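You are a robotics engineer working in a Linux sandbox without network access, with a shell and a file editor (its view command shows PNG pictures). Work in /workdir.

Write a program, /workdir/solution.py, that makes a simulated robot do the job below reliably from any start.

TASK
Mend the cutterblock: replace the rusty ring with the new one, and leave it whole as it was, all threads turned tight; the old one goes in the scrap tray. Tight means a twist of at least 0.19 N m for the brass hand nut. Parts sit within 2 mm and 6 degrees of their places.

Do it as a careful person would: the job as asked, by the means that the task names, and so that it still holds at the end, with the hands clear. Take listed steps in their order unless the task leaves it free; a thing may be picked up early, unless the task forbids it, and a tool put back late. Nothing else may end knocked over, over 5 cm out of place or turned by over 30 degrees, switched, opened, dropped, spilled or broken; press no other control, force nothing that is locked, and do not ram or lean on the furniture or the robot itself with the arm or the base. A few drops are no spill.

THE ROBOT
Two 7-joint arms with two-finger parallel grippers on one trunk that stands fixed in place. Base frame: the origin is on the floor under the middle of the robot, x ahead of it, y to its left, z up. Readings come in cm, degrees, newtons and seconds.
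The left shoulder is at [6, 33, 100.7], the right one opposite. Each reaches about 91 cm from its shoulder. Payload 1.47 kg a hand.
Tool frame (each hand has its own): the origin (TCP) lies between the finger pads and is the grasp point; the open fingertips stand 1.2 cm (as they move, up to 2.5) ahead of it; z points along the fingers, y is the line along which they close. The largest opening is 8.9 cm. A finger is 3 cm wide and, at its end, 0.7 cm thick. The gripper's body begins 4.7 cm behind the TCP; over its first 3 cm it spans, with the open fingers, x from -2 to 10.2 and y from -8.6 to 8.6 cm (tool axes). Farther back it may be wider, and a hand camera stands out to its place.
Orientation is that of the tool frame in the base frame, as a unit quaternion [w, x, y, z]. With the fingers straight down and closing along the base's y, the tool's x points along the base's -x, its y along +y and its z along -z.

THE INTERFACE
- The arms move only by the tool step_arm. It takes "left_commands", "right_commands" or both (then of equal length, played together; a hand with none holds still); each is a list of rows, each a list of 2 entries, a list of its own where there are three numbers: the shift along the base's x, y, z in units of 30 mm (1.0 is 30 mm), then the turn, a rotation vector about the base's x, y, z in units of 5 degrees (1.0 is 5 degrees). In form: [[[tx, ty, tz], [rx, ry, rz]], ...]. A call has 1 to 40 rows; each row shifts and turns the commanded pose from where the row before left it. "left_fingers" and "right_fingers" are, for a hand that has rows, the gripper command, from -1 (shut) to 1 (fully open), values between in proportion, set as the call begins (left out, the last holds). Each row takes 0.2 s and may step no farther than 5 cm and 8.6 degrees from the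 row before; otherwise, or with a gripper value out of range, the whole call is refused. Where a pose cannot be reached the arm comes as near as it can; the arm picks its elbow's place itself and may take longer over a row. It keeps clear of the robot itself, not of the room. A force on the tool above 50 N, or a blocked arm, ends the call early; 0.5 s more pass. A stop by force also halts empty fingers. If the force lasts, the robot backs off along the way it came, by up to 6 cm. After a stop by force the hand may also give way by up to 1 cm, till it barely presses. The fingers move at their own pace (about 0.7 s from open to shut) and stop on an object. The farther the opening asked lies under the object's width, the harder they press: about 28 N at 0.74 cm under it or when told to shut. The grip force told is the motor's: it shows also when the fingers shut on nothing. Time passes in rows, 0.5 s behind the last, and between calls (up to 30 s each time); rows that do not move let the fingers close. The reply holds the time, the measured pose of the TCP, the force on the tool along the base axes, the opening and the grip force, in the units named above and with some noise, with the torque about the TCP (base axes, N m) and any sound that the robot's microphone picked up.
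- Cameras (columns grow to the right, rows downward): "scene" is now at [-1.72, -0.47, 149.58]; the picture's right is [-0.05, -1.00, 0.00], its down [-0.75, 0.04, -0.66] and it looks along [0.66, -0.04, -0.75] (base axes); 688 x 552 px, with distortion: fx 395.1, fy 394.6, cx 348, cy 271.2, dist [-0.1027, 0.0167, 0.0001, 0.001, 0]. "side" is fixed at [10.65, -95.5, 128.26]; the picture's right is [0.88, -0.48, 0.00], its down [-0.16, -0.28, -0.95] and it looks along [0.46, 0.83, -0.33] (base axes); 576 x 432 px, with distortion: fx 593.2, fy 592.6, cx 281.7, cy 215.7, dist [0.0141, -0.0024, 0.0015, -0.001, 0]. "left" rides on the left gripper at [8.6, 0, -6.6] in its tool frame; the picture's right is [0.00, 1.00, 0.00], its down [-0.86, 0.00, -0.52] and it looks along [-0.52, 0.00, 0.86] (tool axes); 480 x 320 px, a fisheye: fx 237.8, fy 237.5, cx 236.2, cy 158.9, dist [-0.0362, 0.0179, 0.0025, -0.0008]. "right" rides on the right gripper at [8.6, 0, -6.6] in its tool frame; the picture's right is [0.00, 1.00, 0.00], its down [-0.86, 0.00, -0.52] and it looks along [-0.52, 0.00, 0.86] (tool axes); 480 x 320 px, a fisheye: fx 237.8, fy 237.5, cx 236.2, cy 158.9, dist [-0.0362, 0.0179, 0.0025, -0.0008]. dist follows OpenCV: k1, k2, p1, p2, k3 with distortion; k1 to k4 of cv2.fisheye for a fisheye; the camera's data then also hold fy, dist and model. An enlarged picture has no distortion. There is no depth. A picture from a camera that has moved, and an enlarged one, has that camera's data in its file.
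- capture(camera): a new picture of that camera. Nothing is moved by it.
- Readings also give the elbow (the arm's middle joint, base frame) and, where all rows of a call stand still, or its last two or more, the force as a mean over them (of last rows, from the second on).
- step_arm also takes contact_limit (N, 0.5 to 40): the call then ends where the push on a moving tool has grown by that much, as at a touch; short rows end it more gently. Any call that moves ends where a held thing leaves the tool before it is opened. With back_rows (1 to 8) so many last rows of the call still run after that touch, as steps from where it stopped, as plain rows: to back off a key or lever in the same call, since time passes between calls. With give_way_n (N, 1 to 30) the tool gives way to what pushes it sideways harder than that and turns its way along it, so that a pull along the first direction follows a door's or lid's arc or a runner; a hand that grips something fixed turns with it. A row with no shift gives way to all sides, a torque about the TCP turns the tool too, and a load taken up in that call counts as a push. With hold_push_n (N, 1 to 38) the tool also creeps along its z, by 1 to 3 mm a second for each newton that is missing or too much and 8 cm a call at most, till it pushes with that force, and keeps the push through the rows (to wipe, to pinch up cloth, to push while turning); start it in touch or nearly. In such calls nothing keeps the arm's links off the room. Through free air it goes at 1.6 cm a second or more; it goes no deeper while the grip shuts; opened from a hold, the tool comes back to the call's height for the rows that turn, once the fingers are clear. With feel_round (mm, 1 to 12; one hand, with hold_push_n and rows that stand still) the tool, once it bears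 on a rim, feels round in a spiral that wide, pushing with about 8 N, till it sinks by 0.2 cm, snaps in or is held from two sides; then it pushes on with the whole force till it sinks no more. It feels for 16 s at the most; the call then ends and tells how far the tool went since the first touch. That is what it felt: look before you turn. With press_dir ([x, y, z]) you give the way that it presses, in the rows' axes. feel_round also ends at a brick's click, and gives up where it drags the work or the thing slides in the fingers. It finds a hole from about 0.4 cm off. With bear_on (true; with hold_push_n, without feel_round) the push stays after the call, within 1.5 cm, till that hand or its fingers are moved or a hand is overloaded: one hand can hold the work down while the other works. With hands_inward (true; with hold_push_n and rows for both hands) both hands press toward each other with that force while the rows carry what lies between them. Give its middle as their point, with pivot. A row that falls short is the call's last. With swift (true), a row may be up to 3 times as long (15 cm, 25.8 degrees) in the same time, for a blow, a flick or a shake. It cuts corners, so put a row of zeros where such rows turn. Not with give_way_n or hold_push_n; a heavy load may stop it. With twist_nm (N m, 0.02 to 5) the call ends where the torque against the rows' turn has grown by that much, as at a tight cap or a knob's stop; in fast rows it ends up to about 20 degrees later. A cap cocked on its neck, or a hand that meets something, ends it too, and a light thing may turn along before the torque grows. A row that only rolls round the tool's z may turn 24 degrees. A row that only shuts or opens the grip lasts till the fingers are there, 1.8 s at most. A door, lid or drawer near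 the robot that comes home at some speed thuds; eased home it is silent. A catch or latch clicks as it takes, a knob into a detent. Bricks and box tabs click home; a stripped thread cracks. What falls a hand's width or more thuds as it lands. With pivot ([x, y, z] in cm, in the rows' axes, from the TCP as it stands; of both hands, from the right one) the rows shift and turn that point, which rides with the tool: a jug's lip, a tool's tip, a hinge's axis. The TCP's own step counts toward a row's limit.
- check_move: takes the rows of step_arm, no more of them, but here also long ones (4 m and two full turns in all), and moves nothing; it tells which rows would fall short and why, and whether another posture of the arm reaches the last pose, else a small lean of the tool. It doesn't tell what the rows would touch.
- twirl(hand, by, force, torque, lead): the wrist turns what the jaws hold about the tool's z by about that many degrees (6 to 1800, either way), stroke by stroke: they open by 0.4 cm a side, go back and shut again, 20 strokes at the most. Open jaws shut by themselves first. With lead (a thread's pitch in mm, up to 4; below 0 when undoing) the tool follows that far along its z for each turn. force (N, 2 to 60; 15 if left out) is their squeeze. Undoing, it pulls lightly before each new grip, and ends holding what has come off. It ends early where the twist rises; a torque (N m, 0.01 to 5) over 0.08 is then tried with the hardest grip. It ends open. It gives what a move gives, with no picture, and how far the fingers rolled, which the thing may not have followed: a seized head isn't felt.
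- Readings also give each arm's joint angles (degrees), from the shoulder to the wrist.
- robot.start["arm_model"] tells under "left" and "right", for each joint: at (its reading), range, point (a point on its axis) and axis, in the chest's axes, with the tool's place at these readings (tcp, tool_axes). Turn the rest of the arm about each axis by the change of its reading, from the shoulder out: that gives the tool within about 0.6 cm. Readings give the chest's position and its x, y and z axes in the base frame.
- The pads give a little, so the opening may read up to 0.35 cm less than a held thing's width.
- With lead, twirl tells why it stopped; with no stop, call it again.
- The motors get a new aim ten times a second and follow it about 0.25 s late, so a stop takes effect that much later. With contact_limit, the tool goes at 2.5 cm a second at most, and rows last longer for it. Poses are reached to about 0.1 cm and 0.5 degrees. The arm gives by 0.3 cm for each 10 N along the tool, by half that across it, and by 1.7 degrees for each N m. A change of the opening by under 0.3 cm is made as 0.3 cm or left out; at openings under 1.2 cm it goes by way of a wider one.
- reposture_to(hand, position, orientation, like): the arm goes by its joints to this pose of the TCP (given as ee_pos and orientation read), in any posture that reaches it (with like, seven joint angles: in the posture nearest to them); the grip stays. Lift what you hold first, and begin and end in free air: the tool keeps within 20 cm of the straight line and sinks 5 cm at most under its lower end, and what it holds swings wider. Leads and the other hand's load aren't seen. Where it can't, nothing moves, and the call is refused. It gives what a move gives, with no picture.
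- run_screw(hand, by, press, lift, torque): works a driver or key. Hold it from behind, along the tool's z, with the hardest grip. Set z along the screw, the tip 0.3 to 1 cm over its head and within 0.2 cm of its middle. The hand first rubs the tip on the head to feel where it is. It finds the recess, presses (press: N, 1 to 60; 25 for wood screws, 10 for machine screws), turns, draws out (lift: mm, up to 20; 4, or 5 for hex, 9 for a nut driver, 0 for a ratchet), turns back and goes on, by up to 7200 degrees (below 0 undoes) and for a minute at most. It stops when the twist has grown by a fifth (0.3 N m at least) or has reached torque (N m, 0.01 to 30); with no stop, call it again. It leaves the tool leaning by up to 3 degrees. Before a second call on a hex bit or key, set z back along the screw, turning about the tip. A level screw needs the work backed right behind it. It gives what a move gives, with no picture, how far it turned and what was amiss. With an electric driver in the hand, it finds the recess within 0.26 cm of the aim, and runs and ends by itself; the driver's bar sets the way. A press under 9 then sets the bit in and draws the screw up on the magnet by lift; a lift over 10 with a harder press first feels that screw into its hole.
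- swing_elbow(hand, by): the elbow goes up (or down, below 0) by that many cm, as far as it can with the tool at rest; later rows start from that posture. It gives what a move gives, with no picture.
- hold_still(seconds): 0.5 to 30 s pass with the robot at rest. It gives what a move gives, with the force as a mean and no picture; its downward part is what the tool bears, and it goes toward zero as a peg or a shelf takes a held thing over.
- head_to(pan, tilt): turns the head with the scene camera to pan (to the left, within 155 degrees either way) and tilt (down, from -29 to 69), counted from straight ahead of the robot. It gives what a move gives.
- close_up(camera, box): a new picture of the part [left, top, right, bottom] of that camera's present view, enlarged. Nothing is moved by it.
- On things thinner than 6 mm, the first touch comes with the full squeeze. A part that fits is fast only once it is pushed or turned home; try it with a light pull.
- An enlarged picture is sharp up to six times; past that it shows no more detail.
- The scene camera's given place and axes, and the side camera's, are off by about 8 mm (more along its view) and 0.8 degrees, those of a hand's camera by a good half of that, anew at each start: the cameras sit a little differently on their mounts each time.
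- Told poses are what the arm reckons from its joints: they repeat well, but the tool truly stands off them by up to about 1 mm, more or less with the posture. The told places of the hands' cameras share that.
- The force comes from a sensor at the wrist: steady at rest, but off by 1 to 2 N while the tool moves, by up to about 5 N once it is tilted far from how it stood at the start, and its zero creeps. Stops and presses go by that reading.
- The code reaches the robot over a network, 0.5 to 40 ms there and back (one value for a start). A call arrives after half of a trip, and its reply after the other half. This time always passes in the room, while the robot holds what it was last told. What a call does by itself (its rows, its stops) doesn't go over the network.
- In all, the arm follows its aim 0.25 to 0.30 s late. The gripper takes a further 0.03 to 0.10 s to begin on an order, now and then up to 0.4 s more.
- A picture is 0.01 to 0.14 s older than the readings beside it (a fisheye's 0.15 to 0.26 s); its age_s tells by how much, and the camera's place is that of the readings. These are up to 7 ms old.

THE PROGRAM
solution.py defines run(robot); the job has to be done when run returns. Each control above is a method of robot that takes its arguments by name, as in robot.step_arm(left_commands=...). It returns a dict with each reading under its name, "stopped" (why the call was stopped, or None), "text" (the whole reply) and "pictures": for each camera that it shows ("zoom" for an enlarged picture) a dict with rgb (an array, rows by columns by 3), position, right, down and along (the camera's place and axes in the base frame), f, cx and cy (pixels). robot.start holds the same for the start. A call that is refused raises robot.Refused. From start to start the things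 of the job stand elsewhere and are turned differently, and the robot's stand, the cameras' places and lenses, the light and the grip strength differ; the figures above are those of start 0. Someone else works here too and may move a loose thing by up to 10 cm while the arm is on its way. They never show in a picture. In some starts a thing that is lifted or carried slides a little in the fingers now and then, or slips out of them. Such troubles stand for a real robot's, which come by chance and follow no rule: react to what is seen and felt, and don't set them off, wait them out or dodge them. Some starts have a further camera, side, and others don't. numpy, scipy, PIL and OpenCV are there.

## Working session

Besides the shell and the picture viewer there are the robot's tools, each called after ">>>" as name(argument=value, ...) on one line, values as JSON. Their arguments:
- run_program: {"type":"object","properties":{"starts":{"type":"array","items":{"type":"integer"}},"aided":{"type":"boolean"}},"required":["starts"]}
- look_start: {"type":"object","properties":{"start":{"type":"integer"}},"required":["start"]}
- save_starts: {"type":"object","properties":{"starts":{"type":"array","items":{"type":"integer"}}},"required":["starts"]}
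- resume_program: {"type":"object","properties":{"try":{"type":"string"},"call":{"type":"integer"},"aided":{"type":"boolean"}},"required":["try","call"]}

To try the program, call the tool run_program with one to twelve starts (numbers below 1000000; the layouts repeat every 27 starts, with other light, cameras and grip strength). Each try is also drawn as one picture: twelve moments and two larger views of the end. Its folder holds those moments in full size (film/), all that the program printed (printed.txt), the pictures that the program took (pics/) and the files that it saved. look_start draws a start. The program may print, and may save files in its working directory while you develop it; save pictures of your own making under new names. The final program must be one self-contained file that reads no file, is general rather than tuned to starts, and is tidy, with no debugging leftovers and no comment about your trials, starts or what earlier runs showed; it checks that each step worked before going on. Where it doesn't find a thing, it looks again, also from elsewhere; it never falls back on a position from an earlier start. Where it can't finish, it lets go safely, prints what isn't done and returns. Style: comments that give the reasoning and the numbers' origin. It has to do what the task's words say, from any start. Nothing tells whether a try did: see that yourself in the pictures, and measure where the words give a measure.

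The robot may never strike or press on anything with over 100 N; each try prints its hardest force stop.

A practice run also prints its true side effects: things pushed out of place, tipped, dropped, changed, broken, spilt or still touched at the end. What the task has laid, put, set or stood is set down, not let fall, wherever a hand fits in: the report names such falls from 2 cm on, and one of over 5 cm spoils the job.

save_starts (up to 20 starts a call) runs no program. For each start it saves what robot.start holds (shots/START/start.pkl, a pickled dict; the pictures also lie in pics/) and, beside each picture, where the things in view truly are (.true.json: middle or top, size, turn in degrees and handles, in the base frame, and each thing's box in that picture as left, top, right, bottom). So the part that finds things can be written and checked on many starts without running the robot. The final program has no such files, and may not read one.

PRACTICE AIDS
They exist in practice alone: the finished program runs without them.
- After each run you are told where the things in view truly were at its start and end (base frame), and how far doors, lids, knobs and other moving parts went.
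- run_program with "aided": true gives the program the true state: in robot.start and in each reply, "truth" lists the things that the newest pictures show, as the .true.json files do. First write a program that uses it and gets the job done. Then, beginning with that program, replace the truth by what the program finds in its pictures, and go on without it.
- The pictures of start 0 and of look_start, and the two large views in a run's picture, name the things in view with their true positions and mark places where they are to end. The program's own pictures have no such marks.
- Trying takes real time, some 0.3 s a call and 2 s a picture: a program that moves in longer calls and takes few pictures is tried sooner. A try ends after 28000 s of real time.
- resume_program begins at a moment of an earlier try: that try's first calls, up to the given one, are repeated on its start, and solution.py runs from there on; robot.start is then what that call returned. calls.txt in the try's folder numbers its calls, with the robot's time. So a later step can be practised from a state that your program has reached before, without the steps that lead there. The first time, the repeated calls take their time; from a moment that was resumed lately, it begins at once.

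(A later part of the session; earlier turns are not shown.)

```bash
cd /workdir && sed -n 520,1000p solution.py
```

```text
    free = np.flatnonzero(np.array(doubt) > 0)
    doubt = np.array(doubt, float)[free]
    for reach in reaches:
        traced = trace(view, shape, pose, reach, blockers)
        for _ in range(3):
            gap, weight = misfit(view, pose, traced)
            weight = weight / (1 + (gap / (reach / 3)) ** 2) ** 2
            J = np.column_stack([(misfit(view, nudged(pose, np.eye(6)[k] * 0.01), traced)[0] - gap) / 0.01
                                 for k in free])
            # An edge point is good to about 0.5 mm, given that neighbours err alike.
            x = np.zeros(6)
            x[free] = np.linalg.solve(J.T @ (J * weight[:, None]) + np.diag((0.05 / doubt) ** 2),
                                      -J.T @ (gap * weight))
            pose = nudged(pose, x)
    return pose


# What is in doubt about a pose: x, y, z (cm), the two tilts and the turn (degrees).
ON_A_PLANE = (1, 1, 0, 0, 0, 5)
LEVEL = (1, 1, 1, 0, 0, 5)
ANYHOW = (1, 1, 1, 10, 10, 5)


def best_apart(places, merits, count, gap):
    """Indices of the best few places that lie at least the gap apart from each other."""
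    merits, chosen = np.array(merits, float), []
    while len(chosen) < count and np.isfinite(merits).any():
        chosen.append(int(merits.argmax()))
        merits[np.linalg.norm(places - places[chosen[-1]], axis=1) < gap] = -np.inf
    return chosen


def best_spin(view, shape, pose, blockers):
    """Tries every turn about the part's own axis, in steps that move its rim by under 1.5 mm.

    Where no mark is in sight, all turns tie and the given one stays. Little is expected of
    the marks: else a turn that hides a faint dog behind the spindle would beat the true one.
    """
    axes = np.array([pose.spun(a).R for a in np.arange(0, shape.period or 1, 3.0)])
    merits = evidence(view, shape.marks, np.tile(pose.p, (len(axes), 1)), axes, 0.05, blockers, expected=0.3)
    return Pose(pose.p, axes[merits.argmax()])


def best_shift(view, shape, pose, blockers):
    """Tries the places close by with all edges: the round ones alone may settle on a neighbouring rim."""
    places = pose.p + lattice(span(0.4, 0.08), span(0.4, 0.08), [0])
    merits = evidence(view, shape, places, np.tile(pose.R, (len(places), 1, 1)), 0.04, blockers)
    return Pose(places[merits.argmax()], pose.R)


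def around(view, point, reach, heights=(0,)):
    """Places to try near a point.

    Other heights lie along the line of sight: they change the size of an
    outline, not its place in the picture.
    """
    step = np.clip(reach / 10, 0.14, 0.3)
    sight = point - view.camera.p
    sideways = lattice(span(reach, step), span(reach, step), [0])
    return np.vstack([point + sideways + sight * h / sight[2] for h in heights]), step


def fit(view, shape, places, step, axes, doubt, blockers=(), either_face=False):
    """The best pose of a disc among the places (step apart) and axes, refined, and its score.

    Only the round edges count at first, so that the turn needn't be known.
    """
    places, axes = np.repeat(places, len(axes), 0), np.tile(axes, (len(places), 1, 1))
    merits = match(view, shape.rough, places, axes, 0.55 * step, blockers)
    found = []
    # Tilting a part by a radian counts like shifting it by 2 cm.
    for i in best_apart(np.hstack([places, 2 * axes[:, :, 2]]), merits, 3, 0.6):
        # Seen nearly along its axis, a disc that is free to tilt may settle on
        # the wrong rim, so it is also tried with its tilt held.
        for free in {doubt, doubt[:3] + (0, 0) + doubt[5:]}:
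            rough = refine(view, shape.rough, Pose(places[i], axes[i]), free[:5] + (0,), blockers, (2 * step, step))
            for pose in (rough, rough.flipped())[:1 + either_face]:
                pose = best_shift(view, shape, best_spin(view, shape, pose, blockers), blockers)
                found.append(refine(view, shape, pose, free, blockers))
    pose = max(found, key=lambda pose: evidence(view, shape, pose.p[None], pose.R[None], 0.02, blockers))
    # A ring's cutters repeat every 90 degrees, and its dogs tell the rest only once its place is exact.
    pose = best_spin(view, shape, best_shift(view, shape, pose, blockers), blockers)
    pose = refine(view, shape, pose, doubt, blockers, (0.07, 0.05))
    return pose, score(view, shape, pose, blockers)


def fit_box(view, shape, centre, reach, blockers=()):
    """The pose of a box that stands on the bench near the centre, and its score."""
    places = centre + lattice(span(reach, 0.4), span(reach, 0.4), [0])
    axes = np.array([turn(UP, a) for a in range(0, 180, 4)])
    places, axes = np.repeat(places, len(axes), 0), np.tile(axes, (len(places), 1, 1))
    i = match(view, shape, places, axes, 0.25, blockers, stride=2).argmax()
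    pose = refine(view, shape, Pose(places[i], axes[i]), ON_A_PLANE, blockers, (0.5, 0.3, 0.2))
    return pose, score(view, shape, pose, blockers)


def calibrate(sightings, height=None):
    """The hand camera's true place on its mount, from the nut seen from several sides.

    Each sighting is a view and the nut's pose as it appears in it. The mount
    is right when all of them agree on one nut. No view of a tool that points
    down tells the camera's height from the nut's; a felt height settles that.
    """
    yaw = sightings[0][1].yaw
    middle = np.mean([pose.p for _, pose in sightings], 0)
    traces = [trace(view, NUT, pose.spun(wrap(yaw - pose.yaw) - wrap(yaw - pose.yaw, NUT.period)), 0.07)
              for view, pose in sightings]

    def unpack(x):
        return Pose(x[:3], from_rotvec(x[3:6])), level(middle + x[6:9], yaw + x[9])

    def residuals(x):
        mount, nut = unpack(x)
        out = [x[:3] / 0.6, x[3:6] / 0.5]       # how far the mount is said to be off: cm, degrees
        if height is not None:
            out.append([(nut.p[2] - height) / 0.01])
        for (view, _), traced in zip(sightings, traces):
            view.correct(mount)
            gap, weight = misfit(view, nut, traced)
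            out.append(gap * np.sqrt(weight) / 0.1)
        return np.concatenate(out)

    return unpack(least_squares(residuals, np.zeros(10)).x)


# ---------------------------------------------------------------- the bench

CELL = 0.5              # a map of all that the working arm can reach, and a little more
XS, YS = np.arange(30, 115, CELL), np.arange(-50, 80, CELL)
CELLS = lattice(XS, YS, [0]).reshape(len(XS), len(YS), 3)


def cells(cm):
    return int(round(cm / CELL))


def cell_of(points):
    index = np.rint((points[..., :2] - CELLS[0, 0, :2]) / CELL).astype(int)
    return np.clip(index[..., 0], 0, len(XS) - 1), np.clip(index[..., 1], 0, len(YS) - 1)


def peaks(values, least):
    """The cells at which a map has its highest local maxima, best first."""
    top = (values == ndimage.maximum_filter(values, cells(4))) & (values > least)
    return CELLS[top][best_apart(CELLS[top], values[top], 12, 3)]


def wider_than(mask, cm):
    """The pieces of a mask in which a disc of that diameter fits."""
    core = ndimage.distance_transform_edt(mask) > cells(cm / 2)
    return ndimage.distance_transform_edt(~core) <= cells(cm / 2 + 1) if core.any() else core


class Part:
    """One piece of the cutterblock. Its pose is None while it is held or not found."""

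    def __init__(self, name, shape, colours, pose=None):
        self.name, self.shape, self.colours, self.pose = name, shape, colours, pose
        self.last_seen = None
        self.fell = False

    def has_just_fallen(self):
        """Tells of a slip, once. A part that fell into its place is taken up again and set down properly."""
        fell, self.fell = self.fell, False
        return fell

    @property
    def solid(self):
        return self.pose, self.shape.radius, -self.shape.below, self.shape.above

    def height_when_resting(self, axis):
        """How high the origin is over a flat support, with the part's z along the axis."""
        s, upright = self.shape, axis[2]
        rim = s.radius * np.sqrt(max(0.0, 1 - upright ** 2)) + s.half * abs(upright)
        return max(rim, s.below * upright, -s.above * upright)

    def shares(self, view, pose):
        """How much of the face that the view shows has each colour.

        At 1.7 cm from the axis lies the bearing's seal, and plain metal on the others.
        """
        face = np.sign(pose.axis @ (view.camera.p - pose.p)) * self.shape.half
        found = view.colours(pose.apply(heading(np.arange(0, 360, 10.0)) * 1.7 + UP * face))
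        return np.bincount(found, minlength=6) / len(found)

    def has_its_colour(self, view, pose):
        # A bright ring that stands on its edge mirrors the bench.
        mirrors = self.shape is RING and GREY in self.colours and 45 < pose.tilt < 135
        return self.shares(view, pose)[self.colours + [BENCH] * mirrors].sum() > 0.4


class Bench:
    """What is known of the bench and of the things on it."""

    def __init__(self):
        self.z = 74.0           # a usual bench; its true height follows from touching the nut
        self.stand = None       # the spindle's foot, at bench height, turned like its plate
        self.base = None        # the uppermost part on the spindle that is not being worked on
        self.tray = None
        self.parts = []         # the parts that are not beneath the base
        self.bare = np.zeros(CELLS.shape[:2], bool)
        self.to_tall = np.full(CELLS.shape[:2], np.inf)     # how far each cell is from what may be tall

    def column(self):
        """The stack up to the base part, and the spindle, as things that hide others."""
        top = self.base.pose.p[2] + self.base.shape.half - self.z
        return [(self.stand, RING.radius, 0, top), (self.stand, 0.95, 0, SPINDLE_TOP)]

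    def spindle(self):
        return [(self.stand, 0.9, 0, SPINDLE_SHOULDER), (self.stand, 0.65, 0, SPINDLE_TOP)]

    def lying(self, without=None):
        return [part for part in self.parts if part.pose is not None and part is not without]

    def note(self, view):
        """Brings the map up to date from a wide view."""
        points = at_height(CELLS, self.z)
        solids = self.column() + [part.solid for part in self.lying()]
        widened = [(pose, radius + 0.8, low, high + 0.8) for pose, radius, low, high in solids]
        seen = view.shows(points) & ~hidden_by(widened, view.camera.p, points)
        bare = ndimage.median_filter(view.colours(points) == BENCH, 3)
        self.bare = np.where(seen, bare, self.bare)
        # Whatever covers 16 cm of bench across and is none of the job's things
        # may be tall: the leaflet on its easel, other kit, or a corner never seen.
        covered = ~self.bare & np.maximum.accumulate(self.top_mask(), 0)
        if self.tray is not None:
            covered &= self.outside_tray(points) > 1
        tall = covered & wider_than(covered, 16)
        self.to_tall = ndimage.distance_transform_edt(~tall) * CELL if tall.any() else np.full(tall.shape, np.inf)

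    def top_mask(self):
        """The bare cells that hang together: green specks on the leaflet or the floor are left out."""
        labels, _ = ndimage.label(ndimage.binary_opening(self.bare, iterations=cells(1)))
        sizes = np.bincount(labels.ravel())
        return (labels > 0) & (sizes[labels] > cells(12) ** 2)

    def outside_tray(self, points):
        """How far the points are outside the tray's outer wall; below 0 inside."""
        return (np.abs(self.tray.inverse().apply(points)[..., :2]) - TRAY_HALF).max(-1)

    def height_under(self, points, margin, without=None):
        """The top of whatever stands under each point, with all things widened by the margin."""
        things = [(self.to_tall[cell_of(points)], self.z + 35)]
        if self.stand is not None:
            off_plate = np.abs(self.stand.inverse().apply(points)[:, :2]).max(1) - PLATE_HALF
            things += [(off_plate, self.z + PLATE_TOP)]
            things += [(apart(points, self.stand.p) - radius, self.z + top) for _, radius, _, top in self.column()]
        things += [(apart(points, part.pose.p) - part.shape.radius,
                    part.pose.p[2] + part.height_when_resting(-part.pose.axis)) for part in self.lying(without)]
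        if self.tray is not None:
            outside = self.outside_tray(points)
            things += [(outside, self.z + TRAY_FLOOR), (np.abs(outside + TRAY_WALL) - TRAY_WALL, self.z + TRAY_TOP)]
        return np.max([np.where(distance < margin, top, self.z) for distance, top in things], 0)

    def room(self):
        """For each cell, how far it is to the nearest thing or to the bench's edge."""
        room = ndimage.distance_transform_edt(self.top_mask()) * CELL
        room = np.minimum(room, apart(CELLS, self.stand.p) - PLATE_HALF * 1.42)
        for part in self.lying():
            room = np.minimum(room, apart(CELLS, part.pose.p) - part.shape.radius)
        return room if self.tray is None else np.minimum(room, self.outside_tray(CELLS))

    def likely_stands(self, view):
        """Places with a brass disc on a grey column on a green plate, all full size, best first."""
        points = at_height(CELLS, self.z)

        def share(offsets, kind):
            return (view.colours(points[:, :, None] + offsets) == kind).mean(-1)

        circle = heading(np.arange(0, 360, 45.0))
        across = unit(np.cross(view.camera.axis, UP))
        nut = np.vstack([circle * 1.6 + UP * NUT_TOP, circle * 1.6 + UP * (NUT_TOP - 1)])
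        beside_nut = lattice([-3.5, 3.5], [NUT_TOP - 1, NUT_TOP]) @ [across, UP]
        column = lattice([-2, 0, 2], [3, 5, 7, 9]) @ [across, UP]
        beside_column = lattice([-4.5, 4.5], [-2, 1, 4]) @ [across, UP]
        merit = ((share(nut, BRASS) - share(beside_nut, BRASS)) * view.shows(points)
                 * np.maximum(share(column, GREY) + share(beside_column, BENCH) - 1, 0))
        return at_height(peaks(ndimage.gaussian_filter(merit, 1), 0.15), self.z)

    def likely_trays(self, view):
        """The middles of red patches of about the tray's size."""
        points = at_height(CELLS, self.z + TRAY_TOP / 2)
        red = (view.colours(points) == RED) & view.shows(points)
        return at_height(peaks(ndimage.gaussian_filter(red.astype(float), cells(4.5)), 0.3), self.z)

    def likely_parts(self, view):
        """The middles of patches of a part's size that are neither bench nor tray nor the stack."""
        points = at_height(CELLS, self.z + 1.2)
        widened = [(pose, radius + 0.3, low, high + 0.3) for pose, radius, low, high in self.column()]
        found = view.colours(points)
        odd = (found != BENCH) & view.shows(points) & ~hidden_by(widened, view.camera.p, points)
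        if self.tray is not None:
            odd &= (found != RED) | (self.outside_tray(points) > 2)
        large = wider_than(odd, 8)
        # A flat part gives 0.55 or more here, one on its edge about 0.35, the corner of a large thing less.
        merit = (ndimage.gaussian_filter((odd & ~large) * 1.0, cells(1.5))
                 - ndimage.gaussian_filter(large * 1.0, cells(3)))
        on_bench = ndimage.distance_transform_edt(~self.top_mask()) * CELL < 8
        return at_height(peaks(merit * on_bench, 0.25), self.z + 1.2)


# ---------------------------------------------------------------- the arm

DOWN = np.diag([-1.0, 1.0, -1.0])       # fingers straight down, closing along y
FULLY_OPEN = 8.9
# The winding is the wrist's roll, counted from where the hand camera is nearest
# to the shoulder. The last joint's ends lie near 0 and 360, give or take 30 with the elbow.
WINDINGS = (40.0, 320.0)


class Trouble(Exception):
    """A step didn't work, but may after a fresh look."""


class Stuck(Exception):
    """There is no way on."""


def tips_ahead(opening):
    """How far the fingertips stand ahead of the TCP: they swing forward as they close."""
    return float(np.interp(opening, [0, 2, 4, 4.6, 5.4, 6.5, 7.5, 8.9],
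                           [2.45, 2.54, 2.42, 2.36, 2.26, 2.02, 1.76, 1.23]))


def hand_points(opening, tips):
    """Points all over the hand, in its tool frame, so close that the spindle can't pass between them."""
    width = np.linspace(-1.5, 1.5, 7)
    # A finger's thickness grows from its tip back to the knuckle.
    finger = [(tips, 0.7), (tips - 0.6, 0.75), (tips - 1.2, 0.8), (tips - 2, 0.9), (-2, 1.1),
              (-3.5, 1.4), (-5, 1.9), (-8.5, 4.6)]
    points = [lattice(width, [side * opening / 2, side * (opening / 2 + thick)], [z])
              for z, thick in finger for side in (-1, 1)]
    body = np.linspace(-5.2, 5.2, 7)
    points += [lattice([-2.2, 0, 2.2], body, [-4.7]), lattice([-3.8, 3.8], body, [-9, -12, -15]),
               lattice([-5.5], span(2.5, 1.25), [-8, -13]),
               lattice(np.linspace(5, 10.8, 5), span(2, 1), [-5.5, -11])]       # the camera and its bracket
    return np.vstack(points)


class Arm:
    """One arm. Every move starts from the measured pose, so no errors add up."""

    def __init__(self, robot, side):
        self.robot, self.side = robot, side
        start = robot.start
        first_joint = start["arm_model"][side]["point"][0]
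        self.shoulder = start["chest position"] + np.dot(first_joint, start["chest axes"])
        self.read(start)

    def read(self, reply):
        w, x, y, z = reply[self.side + "_orientation"]
        self.pose = Pose(reply[self.side + "_ee_pos"], Rotation.from_quat([x, y, z, w]).as_matrix())
        self.torque = np.array(reply[self.side + "_wrist_torque"])
        self.width = reply[self.side + "_gripper_width"]
        self.stopped = reply["stopped"]
        self.winding = self.stance(self.pose)[6]

    def azimuth(self, point):
        return bearing_of(point - self.shoulder)

    def stance(self, pose):
        """A pose as place, lean (rotation vector) and winding: going straight in these spares the wrist."""
        lean = swing(-UP, pose.axis)
        yaw = bearing_of(from_rotvec(-lean) @ -pose.R[:, 0])
        return np.r_[pose.p, lean, (yaw - self.azimuth(pose.p)) % 360]

    def posed(self, p, winding, lean=(0, 0, 0)):
        return Pose(p, from_rotvec(lean) @ turn(UP, self.azimuth(p) + winding) @ DOWN)

    def wrist(self, pose):
        """The wrist's centre: by the arm model 24.7 cm behind the TCP and 7.6 toward the shoulder."""
        inward = flat(self.shoulder - pose.p)
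        return pose.p - 24.7 * pose.axis + 7.6 * unit(inward - (inward @ pose.axis) * pose.axis)

    def reaches(self, pose, spare=0.6):
        """By the arm model, the stretched arm has its wrist 64.9 cm from the shoulder."""
        return np.linalg.norm(self.wrist(pose) - self.shoulder) < 64.9 - spare

    def underside(self, pose):
        """Points under the wrist and the forearm (6 cm in radius), the arm taken as stretched."""
        wrist = self.wrist(pose)
        spine = [pose.p - 20 * pose.axis] + [wrist + unit(self.shoulder - wrist) * d for d in (0, 7, 14)]
        bowl = np.vstack([heading(np.arange(0, 360, 60.0)) * 5 - UP * 3.5, -UP * 6])
        return (np.array(spine)[:, None] + bowl).reshape(-1, 3)

    def between(self, start, end, step=3.5, degrees=8.0):
        """Poses from start (left out) to end, at most step and degrees apart."""
        a, b = self.stance(start), self.stance(end)
        count = max(1, int(np.ceil(np.linalg.norm(end.p - start.p) / step)))
        while True:
            stances = np.linspace(a, b, count + 1)
            poses = [self.posed(s[:3], s[6], s[3:6]) for s in stances]
            widest = max(p.angle_to(q) for p, q in zip(poses, poses[1:]))
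            if widest <= degrees and abs(b[6] - a[6]) / count < 90:
                return poses[1:]
            count = max(count + 1, int(np.ceil(count * widest / degrees)))

    @staticmethod
    def rows(poses):
        return [[list((b.p - a.p) / 3), list(rotvec(b.R @ a.R.T) / 5)] for a, b in zip(poses, poses[1:])]

    def play(self, poses, opening=None, **options):
        """Runs the tool through the poses, one in each row; False if something stopped it."""
        rows = self.rows([self.pose] + poses)
        if opening is not None:
            options[self.side + "_fingers"] = float(np.clip(2 * opening / FULLY_OPEN - 1, -1, 1))
        for i in range(0, len(rows), 40):
            self.read(self.robot.step_arm(**{self.side + "_commands": rows[i:i + 40]}, **options))
            if self.stopped:
                return False
        return True

    def could_play(self, poses):
        """Asks the robot whether it can follow these poses; they may lie far apart."""
        rows = self.rows([self.pose] + poses)
        return "would fall short" not in " ".join(self.robot.check_move(**{self.side + "_commands": rows}))

    def go(self, *corners, opening=None, step=3.5):
        """A move through free air; a still row at each corner keeps the arm from cutting it."""
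        poses = [self.pose]
        for corner in corners:
            poses += self.between(poses[-1], corner, step) + [corner]
        if not self.play(poses[1:], opening):
            raise Trouble("a move was stopped: " + self.stopped)
        if np.linalg.norm(self.pose.p - corners[-1].p) > 0.8 or self.pose.angle_to(corners[-1]) > 3:
            raise Trouble("the arm fell short")

    def feel(self, end, step=0.12, limit=5.0):
        """Moves till the tool meets something; True if it did. Short rows make a gentle touch."""
        return not self.play(self.between(self.pose, end, step), contact_limit=limit)

    def roll(self, degrees, rate=24.0, rise=0.0, **options):
        """Rolls a tool that points down, anticlockwise from above; False if something stopped it."""
        count = int(np.ceil(abs(degrees) / rate))
        shares = np.arange(1, count + 1) / count
        return self.play([self.pose.spun(-degrees * s).raised(rise * s) for s in shares], **options)

    def grip(self, opening):
        self.play([self.pose], opening)

    def rest(self):
        self.read(self.robot.hold_still(seconds=0.5))


class Eye:
    """The camera on the working hand."""

    def __init__(self, robot, arm):
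        self.robot, self.arm = robot, arm
        self.lens = View(robot.start["pictures"][arm.side])
        self.on_tool = arm.pose.inverse() @ self.lens.told
        self.mount = Pose(np.zeros(3))      # how its true place differs from the told one
        self.bench_tone = np.zeros(3)

    def camera(self, tool):
        return tool @ self.on_tool @ self.mount

    def aim(self):
        """Lets the arm come to rest: a picture is up to 0.26 s older than its readings."""
        self.arm.rest()
        self.lens.camera = self.camera(self.arm.pose)

    def wide(self, bench, hand):
        """The whole picture, less the hand's points; it also brings the bench's map up to date."""
        self.aim()
        view = View(self.robot.capture(camera=self.arm.side)["pictures"][self.arm.side], self.mount)
        palm = lattice([4], [-9, 9], [-3.5, -5.5])      # it fills the picture's lower edge
        view.leave_out(self.arm.pose.apply(np.vstack([hand[hand[:, 2] > -4], palm])))
        view.learn_bench(at_height(CELLS, bench.z)[bench.top_mask()])
        self.bench_tone = view.bench_tone
        bench.note(view)
        return view

    def close(self, points, margin):
        """An enlarged picture of the points with margin cm round them."""
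        self.aim()
        height, width = self.lens.rgb.shape[:2]
        across = self.lens.camera.R.T[:2]
        uv = self.lens.project(np.reshape(points, (-1, 1, 3)) + margin * np.vstack([across, -across]))
        low, high = uv.min((0, 1)), uv.max((0, 1))
        half = np.clip((high - low).max() / 2, width / 12, height / 2)     # sharp up to six times
```

```bash
cd /workdir && sed -n 1000,1480p solution.py
```

```text
        half = np.clip((high - low).max() / 2, width / 12, height / 2)     # sharp up to six times
        middle = np.clip((low + high) / 2, half, [width - half, height - half])
        box = [float(v) for v in (*(middle - half), *(middle + half))]
        view = View(self.robot.close_up(camera=self.arm.side, box=box)["pictures"]["zoom"], self.mount)
        view.bench_tone = self.bench_tone
        return view


# ---------------------------------------------------------------- planning

MOST_LEAN = 56.0        # beyond this the hand's body comes down on the bench
FINGER_ROOM = 1.3       # the jaws open this much wider than the part
UNDER_TIPS = 0.25       # the fingertips end this far above a part's underside
SHIFTS = (0, 0.6, 0.95, 1.25)   # of a part across the 3 cm wide pads: enough for leans of 0, 15, 30 and 55 degrees


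def grip_lean(grip):
    """The angle from the fingers to a held part's axis: 0 is square from the top face,
    180 square from the underside, and above 0 the camera is on the top face's side."""
    return float(np.degrees(np.arctan2(grip.axis[0], -grip.axis[2])))


def grip_on(shape, lean=0, shift=0.0, depth=None):
    """A part's pose in the tool frame, its middle that deep between the fingertips.

    Leaning fingers have a low corner; with the part shifted toward it, that corner stays off the bench.
    """
    depth = depth or min(shape.half, shape.below - UNDER_TIPS, 1.55 - shift)
    return Pose([-np.sign(wrap(lean, 180)) * shift, 0, tips_ahead(2 * shape.radius) - depth], turn(SIDE, -lean) @ DOWN)


class Planner:
    """Chooses grasps, places and ways at which the hand keeps clear of all that is known."""

    def __init__(self, arm, bench):
        self.arm, self.bench = arm, bench

    @staticmethod
    def outline_of_hand(part, grip=None, opened=True):
        """The hand's points round a part; with a grip, also those of the part that it holds."""
        width = 2 * part.shape.radius
        points = hand_points(width + FINGER_ROOM * opened, tips_ahead(width))
        if grip is None:
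            return points
        face = np.vstack([heading(np.arange(0, 360, 20.0)) * part.shape.radius * k for k in (0.4, 1)])
        return np.vstack([points, grip.apply(np.vstack([face - UP * part.shape.below, face + UP * part.shape.above]))])

    def clearance(self, tool, hand, margin, without=None):
        points = np.vstack([tool.apply(hand), self.arm.underside(tool)])
        return float((points[:, 2] - self.bench.height_under(points, margin, without)).min())

    def clear_above(self, tool, hand, least=0.0):
        """The pose raised till the hand can move sideways there: 1 cm over all within 1.5 cm."""
        return tool.raised(max(least, 1.0 - self.clearance(tool, hand, 1.5)))

    def taut(self, start, end, hand):
        """Corners of the lowest clear way between two poses, like a string drawn taut over all things."""
        poses = [self.clear_above(pose, hand) for pose in [start] + self.arm.between(start, end, 0.6)]
        corners = poses[:1]
        while len(poses) > 1:
            slopes = np.array([(pose.p[2] - poses[0].p[2]) / n for n, pose in enumerate(poses[1:], 1)])
            poses = poses[1 + np.flatnonzero(slopes > slopes.max() - 0.003)[-1]:]
            corners.append(poses[0])
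        return corners + [end]

    def way(self, end, hand):
        """Corners of a clear way to a pose, or None. A stretched arm can't rise, so it may have to draw in first."""
        start = self.arm.pose
        corners = self.taut(start, end, hand)
        if not all(self.arm.reaches(corner, 0) for corner in corners[:-1]):
            far = max(start, end, key=lambda pose: apart(pose.p, self.arm.shoulder))
            drawn_in = self.clear_above(far.shifted(-15 * heading(self.arm.azimuth(far.p))), hand)
            corners = self.taut(start, drawn_in, hand) + self.taut(drawn_in, end, hand)
        return corners if all(self.arm.reaches(corner, 0) for corner in corners[:-1]) else None

    def can_get_to(self, tool, hover, hand):
        corners = self.arm.reaches(hover) and self.way(hover, hand)
        if not corners:
            return False
        poses = [self.arm.pose]
        for corner in corners + [tool]:
            poses += self.arm.between(poses[-1], corner, 8.0, 20)
        return self.arm.could_play(poses[1:])

    def effort(self, tool):
        """A cost for an awkward pose, or None beyond the arm. It leans best away from its shoulder."""
        lean = 180 - tool.tilt
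        if lean > MOST_LEAN or not self.arm.reaches(tool):
            return None
        winding = self.arm.stance(tool)[6]
        if not WINDINGS[0] <= winding <= WINDINGS[1]:
            return None
        inward = (1 - unit(flat(tool.axis)) @ heading(self.arm.azimuth(tool.p))) / 2
        return abs(winding - self.arm.winding) / 40 + 0.3 * lean * inward ** 2

    def grips(self, part, lean):
        """Where a part may sit in the hand at that lean, each with a cost."""
        if 45 < part.pose.tilt < 135:
            return [(0, grip_on(part.shape, lean, depth=1.0))]
        return [(5 * shift, grip_on(part.shape, lean, shift)) for shift in (SHIFTS if wrap(lean, 180) else SHIFTS[:1])]

    def grasps(self, part, lean):
        """The tool poses that take a part at that lean, best first; those with little room come last."""
        # The hand comes straight down, so on a tilted part the jaws have to close along its level diameter.
        level_line = np.cross(part.pose.axis, UP)
        first = bearing_of(level_line @ part.pose.R) - 90 if np.linalg.norm(level_line) > 0.1 else 0
        options = []
        for cost, grip in self.grips(part, lean):
            for spin in first + np.arange(0, 360, 10):
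                tool = part.pose.spun(spin) @ grip.inverse()
                effort = self.effort(tool)
                if effort is not None and abs(angle_between(tool.R[:, 1], UP) - 90) < 12:
                    options.append((cost + effort + part.shape.awkward(spin), tool))
        tools = [tool for _, tool in sorted(options, key=lambda option: option[0])]
        hand = self.outline_of_hand(part)
        return (tool for margin in (0.8, 0.25) for tool in tools if self.clearance(tool, hand, margin, part) > 0.13)

    def grasp(self, part, wanted, either_face):
        """The tool pose to take a part in, as near to the wanted lean as can be, and the pose over it."""
        # The camera looks at the grasp point under 45 degrees and has to see one of the faces.
        leans = [lean for lean in range(-175, 185, 5) if abs(np.cos(np.radians(lean - 45))) > 0.4]
        hand = self.outline_of_hand(part)
        on_its_way = np.vstack([hand, hand_points(self.arm.width, tips_ahead(self.arm.width))])
        for lean in sorted(leans, key=lambda lean: abs(wrap(lean - wanted - 1, 180 if either_face else 360))):
            for tool in islice(self.grasps(part, lean), 8):
                hover = self.clear_above(tool, hand, 3.5)
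                if self.can_get_to(tool, hover, on_its_way):
                    return tool, hover
        part.pose = None        # it will be looked at anew, and so will what lies round it
        raise Trouble("no way to take hold of the " + part.name)

    def placings(self, part, grip, spot, rests, least=0.05):
        """Tool poses that set a held part down on the spot, with its axis at one of the given tilts.

        The hand keeps least cm over whatever is under it.
        """
        hand = self.outline_of_hand(part)
        options = []
        for rest, winding in lattice(rests, np.arange(0, 360, 15)):
            upright = self.arm.posed(spot, winding) @ grip
            axis = unit(flat(upright.axis)) * np.sin(np.radians(rest)) + UP * np.cos(np.radians(rest))
            pose = Pose(spot + UP * part.height_when_resting(axis), upright.aligned(axis).R)
            tool = pose @ grip.inverse()
            effort = self.effort(tool)
            if effort is not None:
                # A part on its edge should face sideways: the arm can lean to both sides of it.
                options.append((rest + effort + 20 * abs(axis @ heading(self.arm.azimuth(spot))), tool))
        tools = [tool for _, tool in sorted(options, key=lambda option: option[0])]
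        return (tool for tool in tools if self.clearance(tool, hand, 0.5, part) > least)

    def spots(self, room_wanted):
        """Free places on the bench, best first: roomy, near the stand and in easy reach."""
        room = self.bench.room()
        reach = apart(CELLS, self.arm.shoulder)
        # The hand reaches straight down to 71 cm; a thing that is shifted a little should stay within that.
        merit = (np.minimum(room, room_wanted) - 0.12 * apart(CELLS, self.bench.stand.p)
                 - 0.5 * np.maximum(reach - 62, 0))
        good = (room > 6) & (reach > 48) & (reach < 69)
        return at_height(CELLS[good][best_apart(CELLS[good], merit[good], 6, 6)], self.bench.z)


# ---------------------------------------------------------------- moving about and looking

GOOD_FIT = 0.55         # the right pose of a part scores 0.7 to 1, a wrong one up to about 0.5
SURE_FIT = 0.7          # what is asked in a search: the leaflet's drawings score up to 0.65
STEEL, RUSTY = [GREY, GLARE], [RUST, RED]
UPRIGHT = np.eye(3)[None]
# Axes about 20 degrees apart, for a part that leans on something or stands on its edge.
ASKEW = np.array([turn(heading(a), tilt) for tilt in (18, 36, 54, 72, 90)
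                  for a in np.linspace(0, 360 if tilt < 90 else 180, int(8 + tilt / 9), endpoint=False)])


class Worker:
    """The left arm with its camera: moves clear of things, and finds them."""

    def __init__(self, robot):
        self.robot = robot
        self.arm = Arm(robot, "left")
        self.eye = Eye(robot, self.arm)
        self.bench = Bench()
        self.plan = Planner(self.arm, self.bench)
        self.held = None        # the part in the jaws,
        self.grip = None        # and its pose in the tool frame

    def hand(self):
        if self.held:
            return self.plan.outline_of_hand(self.held, self.grip, opened=False)
        return hand_points(self.arm.width, tips_ahead(self.arm.width))

    def jaws_hold(self, part):
        """The pads give, and flutes and gullets make a part narrower, by up to 0.3 cm."""
        return -0.4 < self.arm.width - 2 * part.shape.radius < 0.25

    def check_hold(self):
        if self.held and not self.jaws_hold(self.held):
            part, self.held = self.held, None
            part.last_seen, part.fell = self.arm.pose.p, True
            raise Trouble("the " + part.name + " slipped out of the fingers")

    def go(self, *corners, **options):
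        try:
            self.arm.go(*corners, **options)
        finally:
            self.check_hold()

    def feel(self, end, **options):
        touched = self.arm.feel(end, **options)
        self.check_hold()
        return touched

    def travel(self, end, opening=None):
        hand = self.hand()
        if opening is not None:
            hand = np.vstack([hand, hand_points(opening, tips_ahead(opening))])
        corners = self.plan.way(end, hand)
        if corners is None:
            raise Trouble("there is no clear way for the hand")
        self.go(*corners, opening=opening)

    def look(self):
        return self.eye.wide(self.bench, self.hand())

    def overlook(self, point, winding):
        """A pose from which the camera has the point in the middle of its picture, or as nearly as it reaches.

        A load is kept lower, in case it slips.
        """
        height = self.bench.z + (19 if self.held else 27)
        # The camera is 8.6 cm behind the TCP and 6.6 above; its free view centres 15 degrees from the vertical.
        ahead = 0.27 * (height + 6.6 - point[2]) - 8.6
        offset = flat(point - ahead * heading(self.arm.azimuth(point) + winding) - self.arm.shoulder)
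        offset *= np.clip(np.linalg.norm(offset), 45, 64) / np.linalg.norm(offset)
        return self.arm.posed(at_height(self.arm.shoulder + offset, height), winding)

    def sideways(self):
        """The two windings, the nearer first, at which the picture's long side covers near and far."""
        return (90, 270) if self.arm.winding < 180 else (270, 90)

    def sweep(self, places):
        """Wide views: first of the given places, to which the caller may add, then of the whole bench."""
        everywhere = [self.bench.stand.p + (x, y, 0) for x, y in
                      ((-5, 0), (-8, -18), (8, -18), (-8, -38), (5, 0), (-8, 18), (8, 18), (-5, 36))]
        windings = self.sideways()
        for n in range(len(everywhere) + 3):
            if places or everywhere:
                view_from = self.overlook((places or everywhere).pop(0), windings[n % 2])
                self.travel(self.plan.clear_above(view_from, self.hand()), None if self.held else FULLY_OPEN)
                yield self.look()

    def on_spindle(self, point):
        return apart(point, self.bench.stand.p) < RING.radius

    def seat(self, part):
        """The height of a part's origin when it sits on the base."""
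        base = self.bench.base
        return base.pose.p[2] + base.shape.half + part.shape.below

    def blockers(self, part, point):
        if self.on_spindle(point):
            return self.bench.spindle()
        return self.bench.column() + [other.solid for other in self.bench.lying(part)]

    def accept(self, part, view, pose, quality):
        """Takes a fitted pose as the part's, if it is good, has the part's colour and is no other part's."""
        twin = any(other.shape is part.shape and np.linalg.norm(other.pose.p - pose.p) < 1
                   for other in self.bench.lying(part))
        if quality < GOOD_FIT or twin or not part.has_its_colour(view, pose):
            return False
        # One picture tells distance only by size. Most parts rest squarely on
        # something known, and that tells it better, if the edges agree.
        axis = min((UP, -UP, unit(flat(pose.axis) + 1e-6)), key=lambda a: angle_between(a, pose.axis))
        in_tray = self.bench.tray is not None and self.bench.outside_tray(pose.p) < 0
        height = (self.seat(part) if self.on_spindle(pose.p)
                  else self.bench.z + TRAY_FLOOR * in_tray + part.height_when_resting(axis))
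        sight = pose.p - view.camera.p
        if abs(height - pose.p[2]) < 0.017 * np.linalg.norm(sight) and angle_between(axis, pose.axis) < 15:
            resting = Pose(pose.p + sight * (height - pose.p[2]) / sight[2], pose.aligned(axis).R)
            blockers = self.blockers(part, pose.p)
            if axis[2]:
                resting = refine(view, part.shape, resting, ON_A_PLANE, blockers, (0.1, 0.07, 0.05))
            if score(view, part.shape, resting, blockers) > quality - 0.08:
                pose = resting
        # In no case does it reach into the bench.
        sunk = self.bench.z + part.height_when_resting(pose.axis) - pose.p[2]
        pose = pose.shifted(sight * max(sunk, 0) / sight[2])
        if part.shape is BEARING and pose.axis[2] < 0:      # its faces are alike
            pose = pose.flipped()
        part.pose, part.last_seen = pose, pose.p
        return True

    def inspect(self, part):
        """A close look at a part from where the hand is; True if it is about where it was."""
        view = self.eye.close(part.pose.p, part.shape.radius + 1.2)
        places, step = around(view, part.pose.p, 1.1, (-0.5, 0, 0.5))
        found = fit(view, part.shape, places, step, part.pose.R[None], ANYHOW, self.blockers(part, part.pose.p),
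                    either_face=not self.on_spindle(part.pose.p))
        return self.accept(part, view, *found)

    def examine(self, part, place):
        """An enlarged look at a patch on the bench; True if it is the part, lying any way up."""
        view = self.eye.close(place, 5)
        blockers = self.blockers(part, place)
        places, step = around(view, place, 2.4, (-0.5, 0.8))
        found = fit(view, part.shape, places, step, UPRIGHT, ANYHOW, blockers, either_face=True)
        if found[1] < 0.8:
            places, step = around(view, place, 2.1, (1.0,))
            found = max(found, fit(view, part.shape, places, step, ASKEW, ANYHOW, blockers, either_face=True),
                        key=lambda f: f[1])
        pose, quality = found
        over_bench = pose.p[2] - part.height_when_resting(pose.axis) - self.bench.z
        return quality > SURE_FIT and -1 < over_bench < 3.5 and self.accept(part, view, pose, quality)

    def over_stack(self):
        return self.arm.posed(self.bench.stand.p + UP * (NUT_TOP + 4), np.clip(self.arm.winding, *WINDINGS))

    def find_on_spindle(self, part):
        """Looks for a part that may have fallen back: at all heights on the spindle, then askew on its tip."""
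        self.travel(self.plan.clear_above(self.over_stack(), self.hand()), FULLY_OPEN)
        heights = np.arange(self.seat(part), self.bench.z + SPINDLE_TOP + 1.5, 0.25)
        view = self.eye.close([at_height(self.bench.stand.p, z) for z in heights[[0, -1]]], part.shape.radius + 0.5)
        places = flat(self.bench.stand.p) + lattice(span(0.3, 0.15), span(0.3, 0.15), heights)
        axes = np.vstack([UPRIGHT, ASKEW[:10]])
        pose, quality = fit(view, part.shape, places, 0.2, axes, ANYHOW, self.bench.spindle(), either_face=True)
        if pose.p[2] > heights[0] - 0.5 and self.accept(part, view, pose, quality):
            return True
        tip = self.bench.stand.p + UP * SPINDLE_TOP
        view = self.eye.close(tip, part.shape.radius + 2)
        places, step = around(view, tip, 3, (-0.2, 1.0))
        pose, quality = fit(view, part.shape, places, step, ASKEW, ANYHOW, self.bench.spindle(), either_face=True)
        return quality > SURE_FIT and self.on_spindle(pose.p) and self.accept(part, view, pose, quality)

    def move_stand(self, shift):
        """Notes that the stand is elsewhere, with all that sits on it."""
        for part in self.bench.lying() + [self.bench.base]:
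            if self.on_spindle(part.pose.p):
                part.pose = part.pose.shifted(shift)
                part.last_seen = part.pose.p
        self.bench.stand = self.bench.stand.shifted(shift)

    def find_stand(self, top):
        """Looks for the stack by its top part, as far off as someone may have moved it; True if seen."""
        for winding in self.sideways():
            self.travel(self.plan.clear_above(self.overlook(top.pose.p, winding), self.hand()))
            view = self.eye.close(top.pose.p, 13)
            pose, quality = fit(view, top.shape, *around(view, top.pose.p, 11), UPRIGHT, ON_A_PLANE)
            if quality > GOOD_FIT and top.has_its_colour(view, pose):
                self.move_stand(flat(pose.p - top.pose.p))
                return True
        return False

    def look_from_the_sides(self, part, place):
        """Two low looks at right angles: from above, a part on its edge shows no face to know it by."""
        for winding in (135, 225):
            view_from = self.plan.clear_above(self.arm.posed(at_height(place, self.bench.z + 9), winding), self.hand())
            if self.plan.can_get_to(view_from, view_from, self.hand()):
                self.travel(view_from)
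                if self.examine(part, place):
                    return True
        return False

    def find(self, part):
        """Looks for a part that is not where it was: there first, then all over the bench."""
        part.pose = None
        # The hand goes on for up to 10 cm before a loss is felt.
        if apart(part.last_seen, self.bench.stand.p) < 10 and self.find_on_spindle(part):
            return
        tried = []
        for view in self.sweep([at_height(part.last_seen, self.bench.z)]):
            patches = sorted(self.bench.likely_parts(view), key=lambda place: apart(place, part.last_seen))
            odd = [place for place in patches
                   if all(apart(place, other.pose.p) > 1.5 for other in self.bench.lying())]
            # Someone may even have put it where another part was thought to be.
            if any(self.examine(part, place) for place in (odd or patches)[:3]):
                return
            for place in odd[:2]:
                if all(apart(place, other) > 4 for other in tried):
                    tried.append(place)
                    if self.look_from_the_sides(part, place):
                        return
        if not self.find_on_spindle(part):
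            raise Stuck("the " + part.name + " is nowhere to be seen on the bench")

    def sight_tray(self, view):
        """Fits the tray in a wide view; gives the places that want a better look, or None on success."""
        patches = list(self.bench.likely_trays(view)[:1])
        for place in patches:
            pose, quality = fit_box(view, TRAY, place, 2.4, self.bench.column())
            corners = pose.apply(lattice([-1, 1], [-1, 1], [1]) * np.r_[TRAY_HALF - 1, TRAY_TOP])
            if quality > 0.8 and view.shows(corners).sum() >= 3:
                self.bench.tray = pose
                return None
        return patches

    def find_tray(self, places):
        for view in self.sweep(places):
            glimpsed = self.sight_tray(view)
            if glimpsed is None:
                return
            places += glimpsed
        raise Stuck("the scrap tray is nowhere to be seen")

    def rest_pose(self):
        """A pose up and back to the left, clear of the bench and of the head's view."""
        return self.arm.posed(self.arm.shoulder + (42, 4, 5), 180)

    def get_ready(self):
        right = Arm(self.robot, "right")
        aside = right.shoulder + (22, -9, 7) - right.pose.p     # there it hides nothing and is out of the way
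        count = int(np.linalg.norm(aside) / 4.5) + 1
        right.play([right.pose.shifted(aside * (n + 1) / count) for n in range(count)])
        # A posture with the elbow straight over the arm and every joint far from its ends.
        ready = self.rest_pose()
        self.arm.read(self.robot.reposture_to(
            hand="left", position=list(ready.p), like=[-5, 5, 0, 90, 0, 85, 0],
            orientation=list(np.roll(Rotation.from_matrix(ready.R).as_quat(), 1))))

    def survey(self):
        """Finds the stand, the tray and the new ring; gives the nut and the new ring."""
        for pan in (5, 30, -20):
            self.travel(self.rest_pose())
            self.robot.head_to(pan=pan, tilt=47)
            scene = View(self.robot.capture(camera="scene")["pictures"]["scene"])
            scene.learn_bench(lattice(np.arange(55, 85), np.arange(-30, 30), [self.bench.z]))
            for place in self.bench.likely_stands(scene)[:2]:
                nut = self.measure_stand(scene, place)
                if nut:
                    return nut, self.take_stock(scene)
        raise Stuck("the cutterblock is nowhere to be seen")

    def measure_stand(self, scene, place):
        """Looks at the nut from four sides and touches it: that gives its place and the camera's on the hand."""
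        bench, arm = self.bench, self.arm
        nut = Part("nut", NUT, [BRASS, GLARE], level(place + UP * (NUT_TOP - NUT.half)))
        bench.stand, bench.base = level(place), nut
        bench.note(scene)
        sightings = []
        for winding in (50, 60, 180, 300):
            first = not sightings
            self.go(self.overlook(nut.pose.p, winding) if first else arm.posed(nut.pose.p + UP * 4.6, winding),
                    opening=FULLY_OPEN)
            if first:
                wide = self.look()
            # The head camera's errors come to 4 cm at this distance, the hand camera's to 1.
            view = self.eye.close(nut.pose.p, 7 if first else 3.6)
            places, step = around(view, nut.pose.p, *((5.4, range(-3, 4)) if first else (2.0, (-0.7, 0, 0.7))))
            nut.pose, quality = fit(view, NUT, places, step, UPRIGHT, LEVEL)
            if quality < GOOD_FIT or not nut.has_its_colour(view, nut.pose):
                return None
            sightings.append((view, nut.pose))
        top = calibrate(sightings)[1].p + UP * NUT.half
        above = arm.posed(top + UP * (tips_ahead(0) + 1.3), arm.winding)
        self.go(above, opening=0)
        touched = arm.feel(above.raised(-3), step=0.15)
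        top[2] = arm.pose.p[2] - tips_ahead(0)
        self.go(above)
        for view, _ in sightings:
            view.correct(None)
        mount, nut.pose = calibrate(sightings, top[2] - NUT.half)
        if not touched or min(score(view, NUT, nut.pose) for view, _ in sightings) < GOOD_FIT:
            return None
        self.eye.mount, bench.z = mount, top[2] - NUT_TOP
        wide.correct(mount)
        bench.stand = level(at_height(nut.pose.p, bench.z))
        bench.stand = level(bench.stand.p, fit_box(wide, PLATE, bench.stand.p, 0, bench.column())[0].yaw)
        # Now that the stand's place is known, the head's picture can be laid over the map more truly.
        scene.camera = scene.camera.shifted(bench.stand.p - place)
        bench.bare[:] = False
        bench.note(scene)
        bench.note(wide)
        return nut

    def take_stock(self, scene):
        """Finds the tray and the new ring, before anything is taken apart."""
        bench = self.bench
        self.find_tray(list(bench.likely_trays(scene)[:1]))
        new = Part("new ring", RING, STEEL)
        patches = list(bench.likely_parts(scene)) or [bench.stand.p - 10 * OUT]
        new.last_seen = min(patches, key=lambda place: apart(place, (bench.stand.p + bench.tray.p) / 2))
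        self.find(new)
        bench.parts.append(new)
        return new
```

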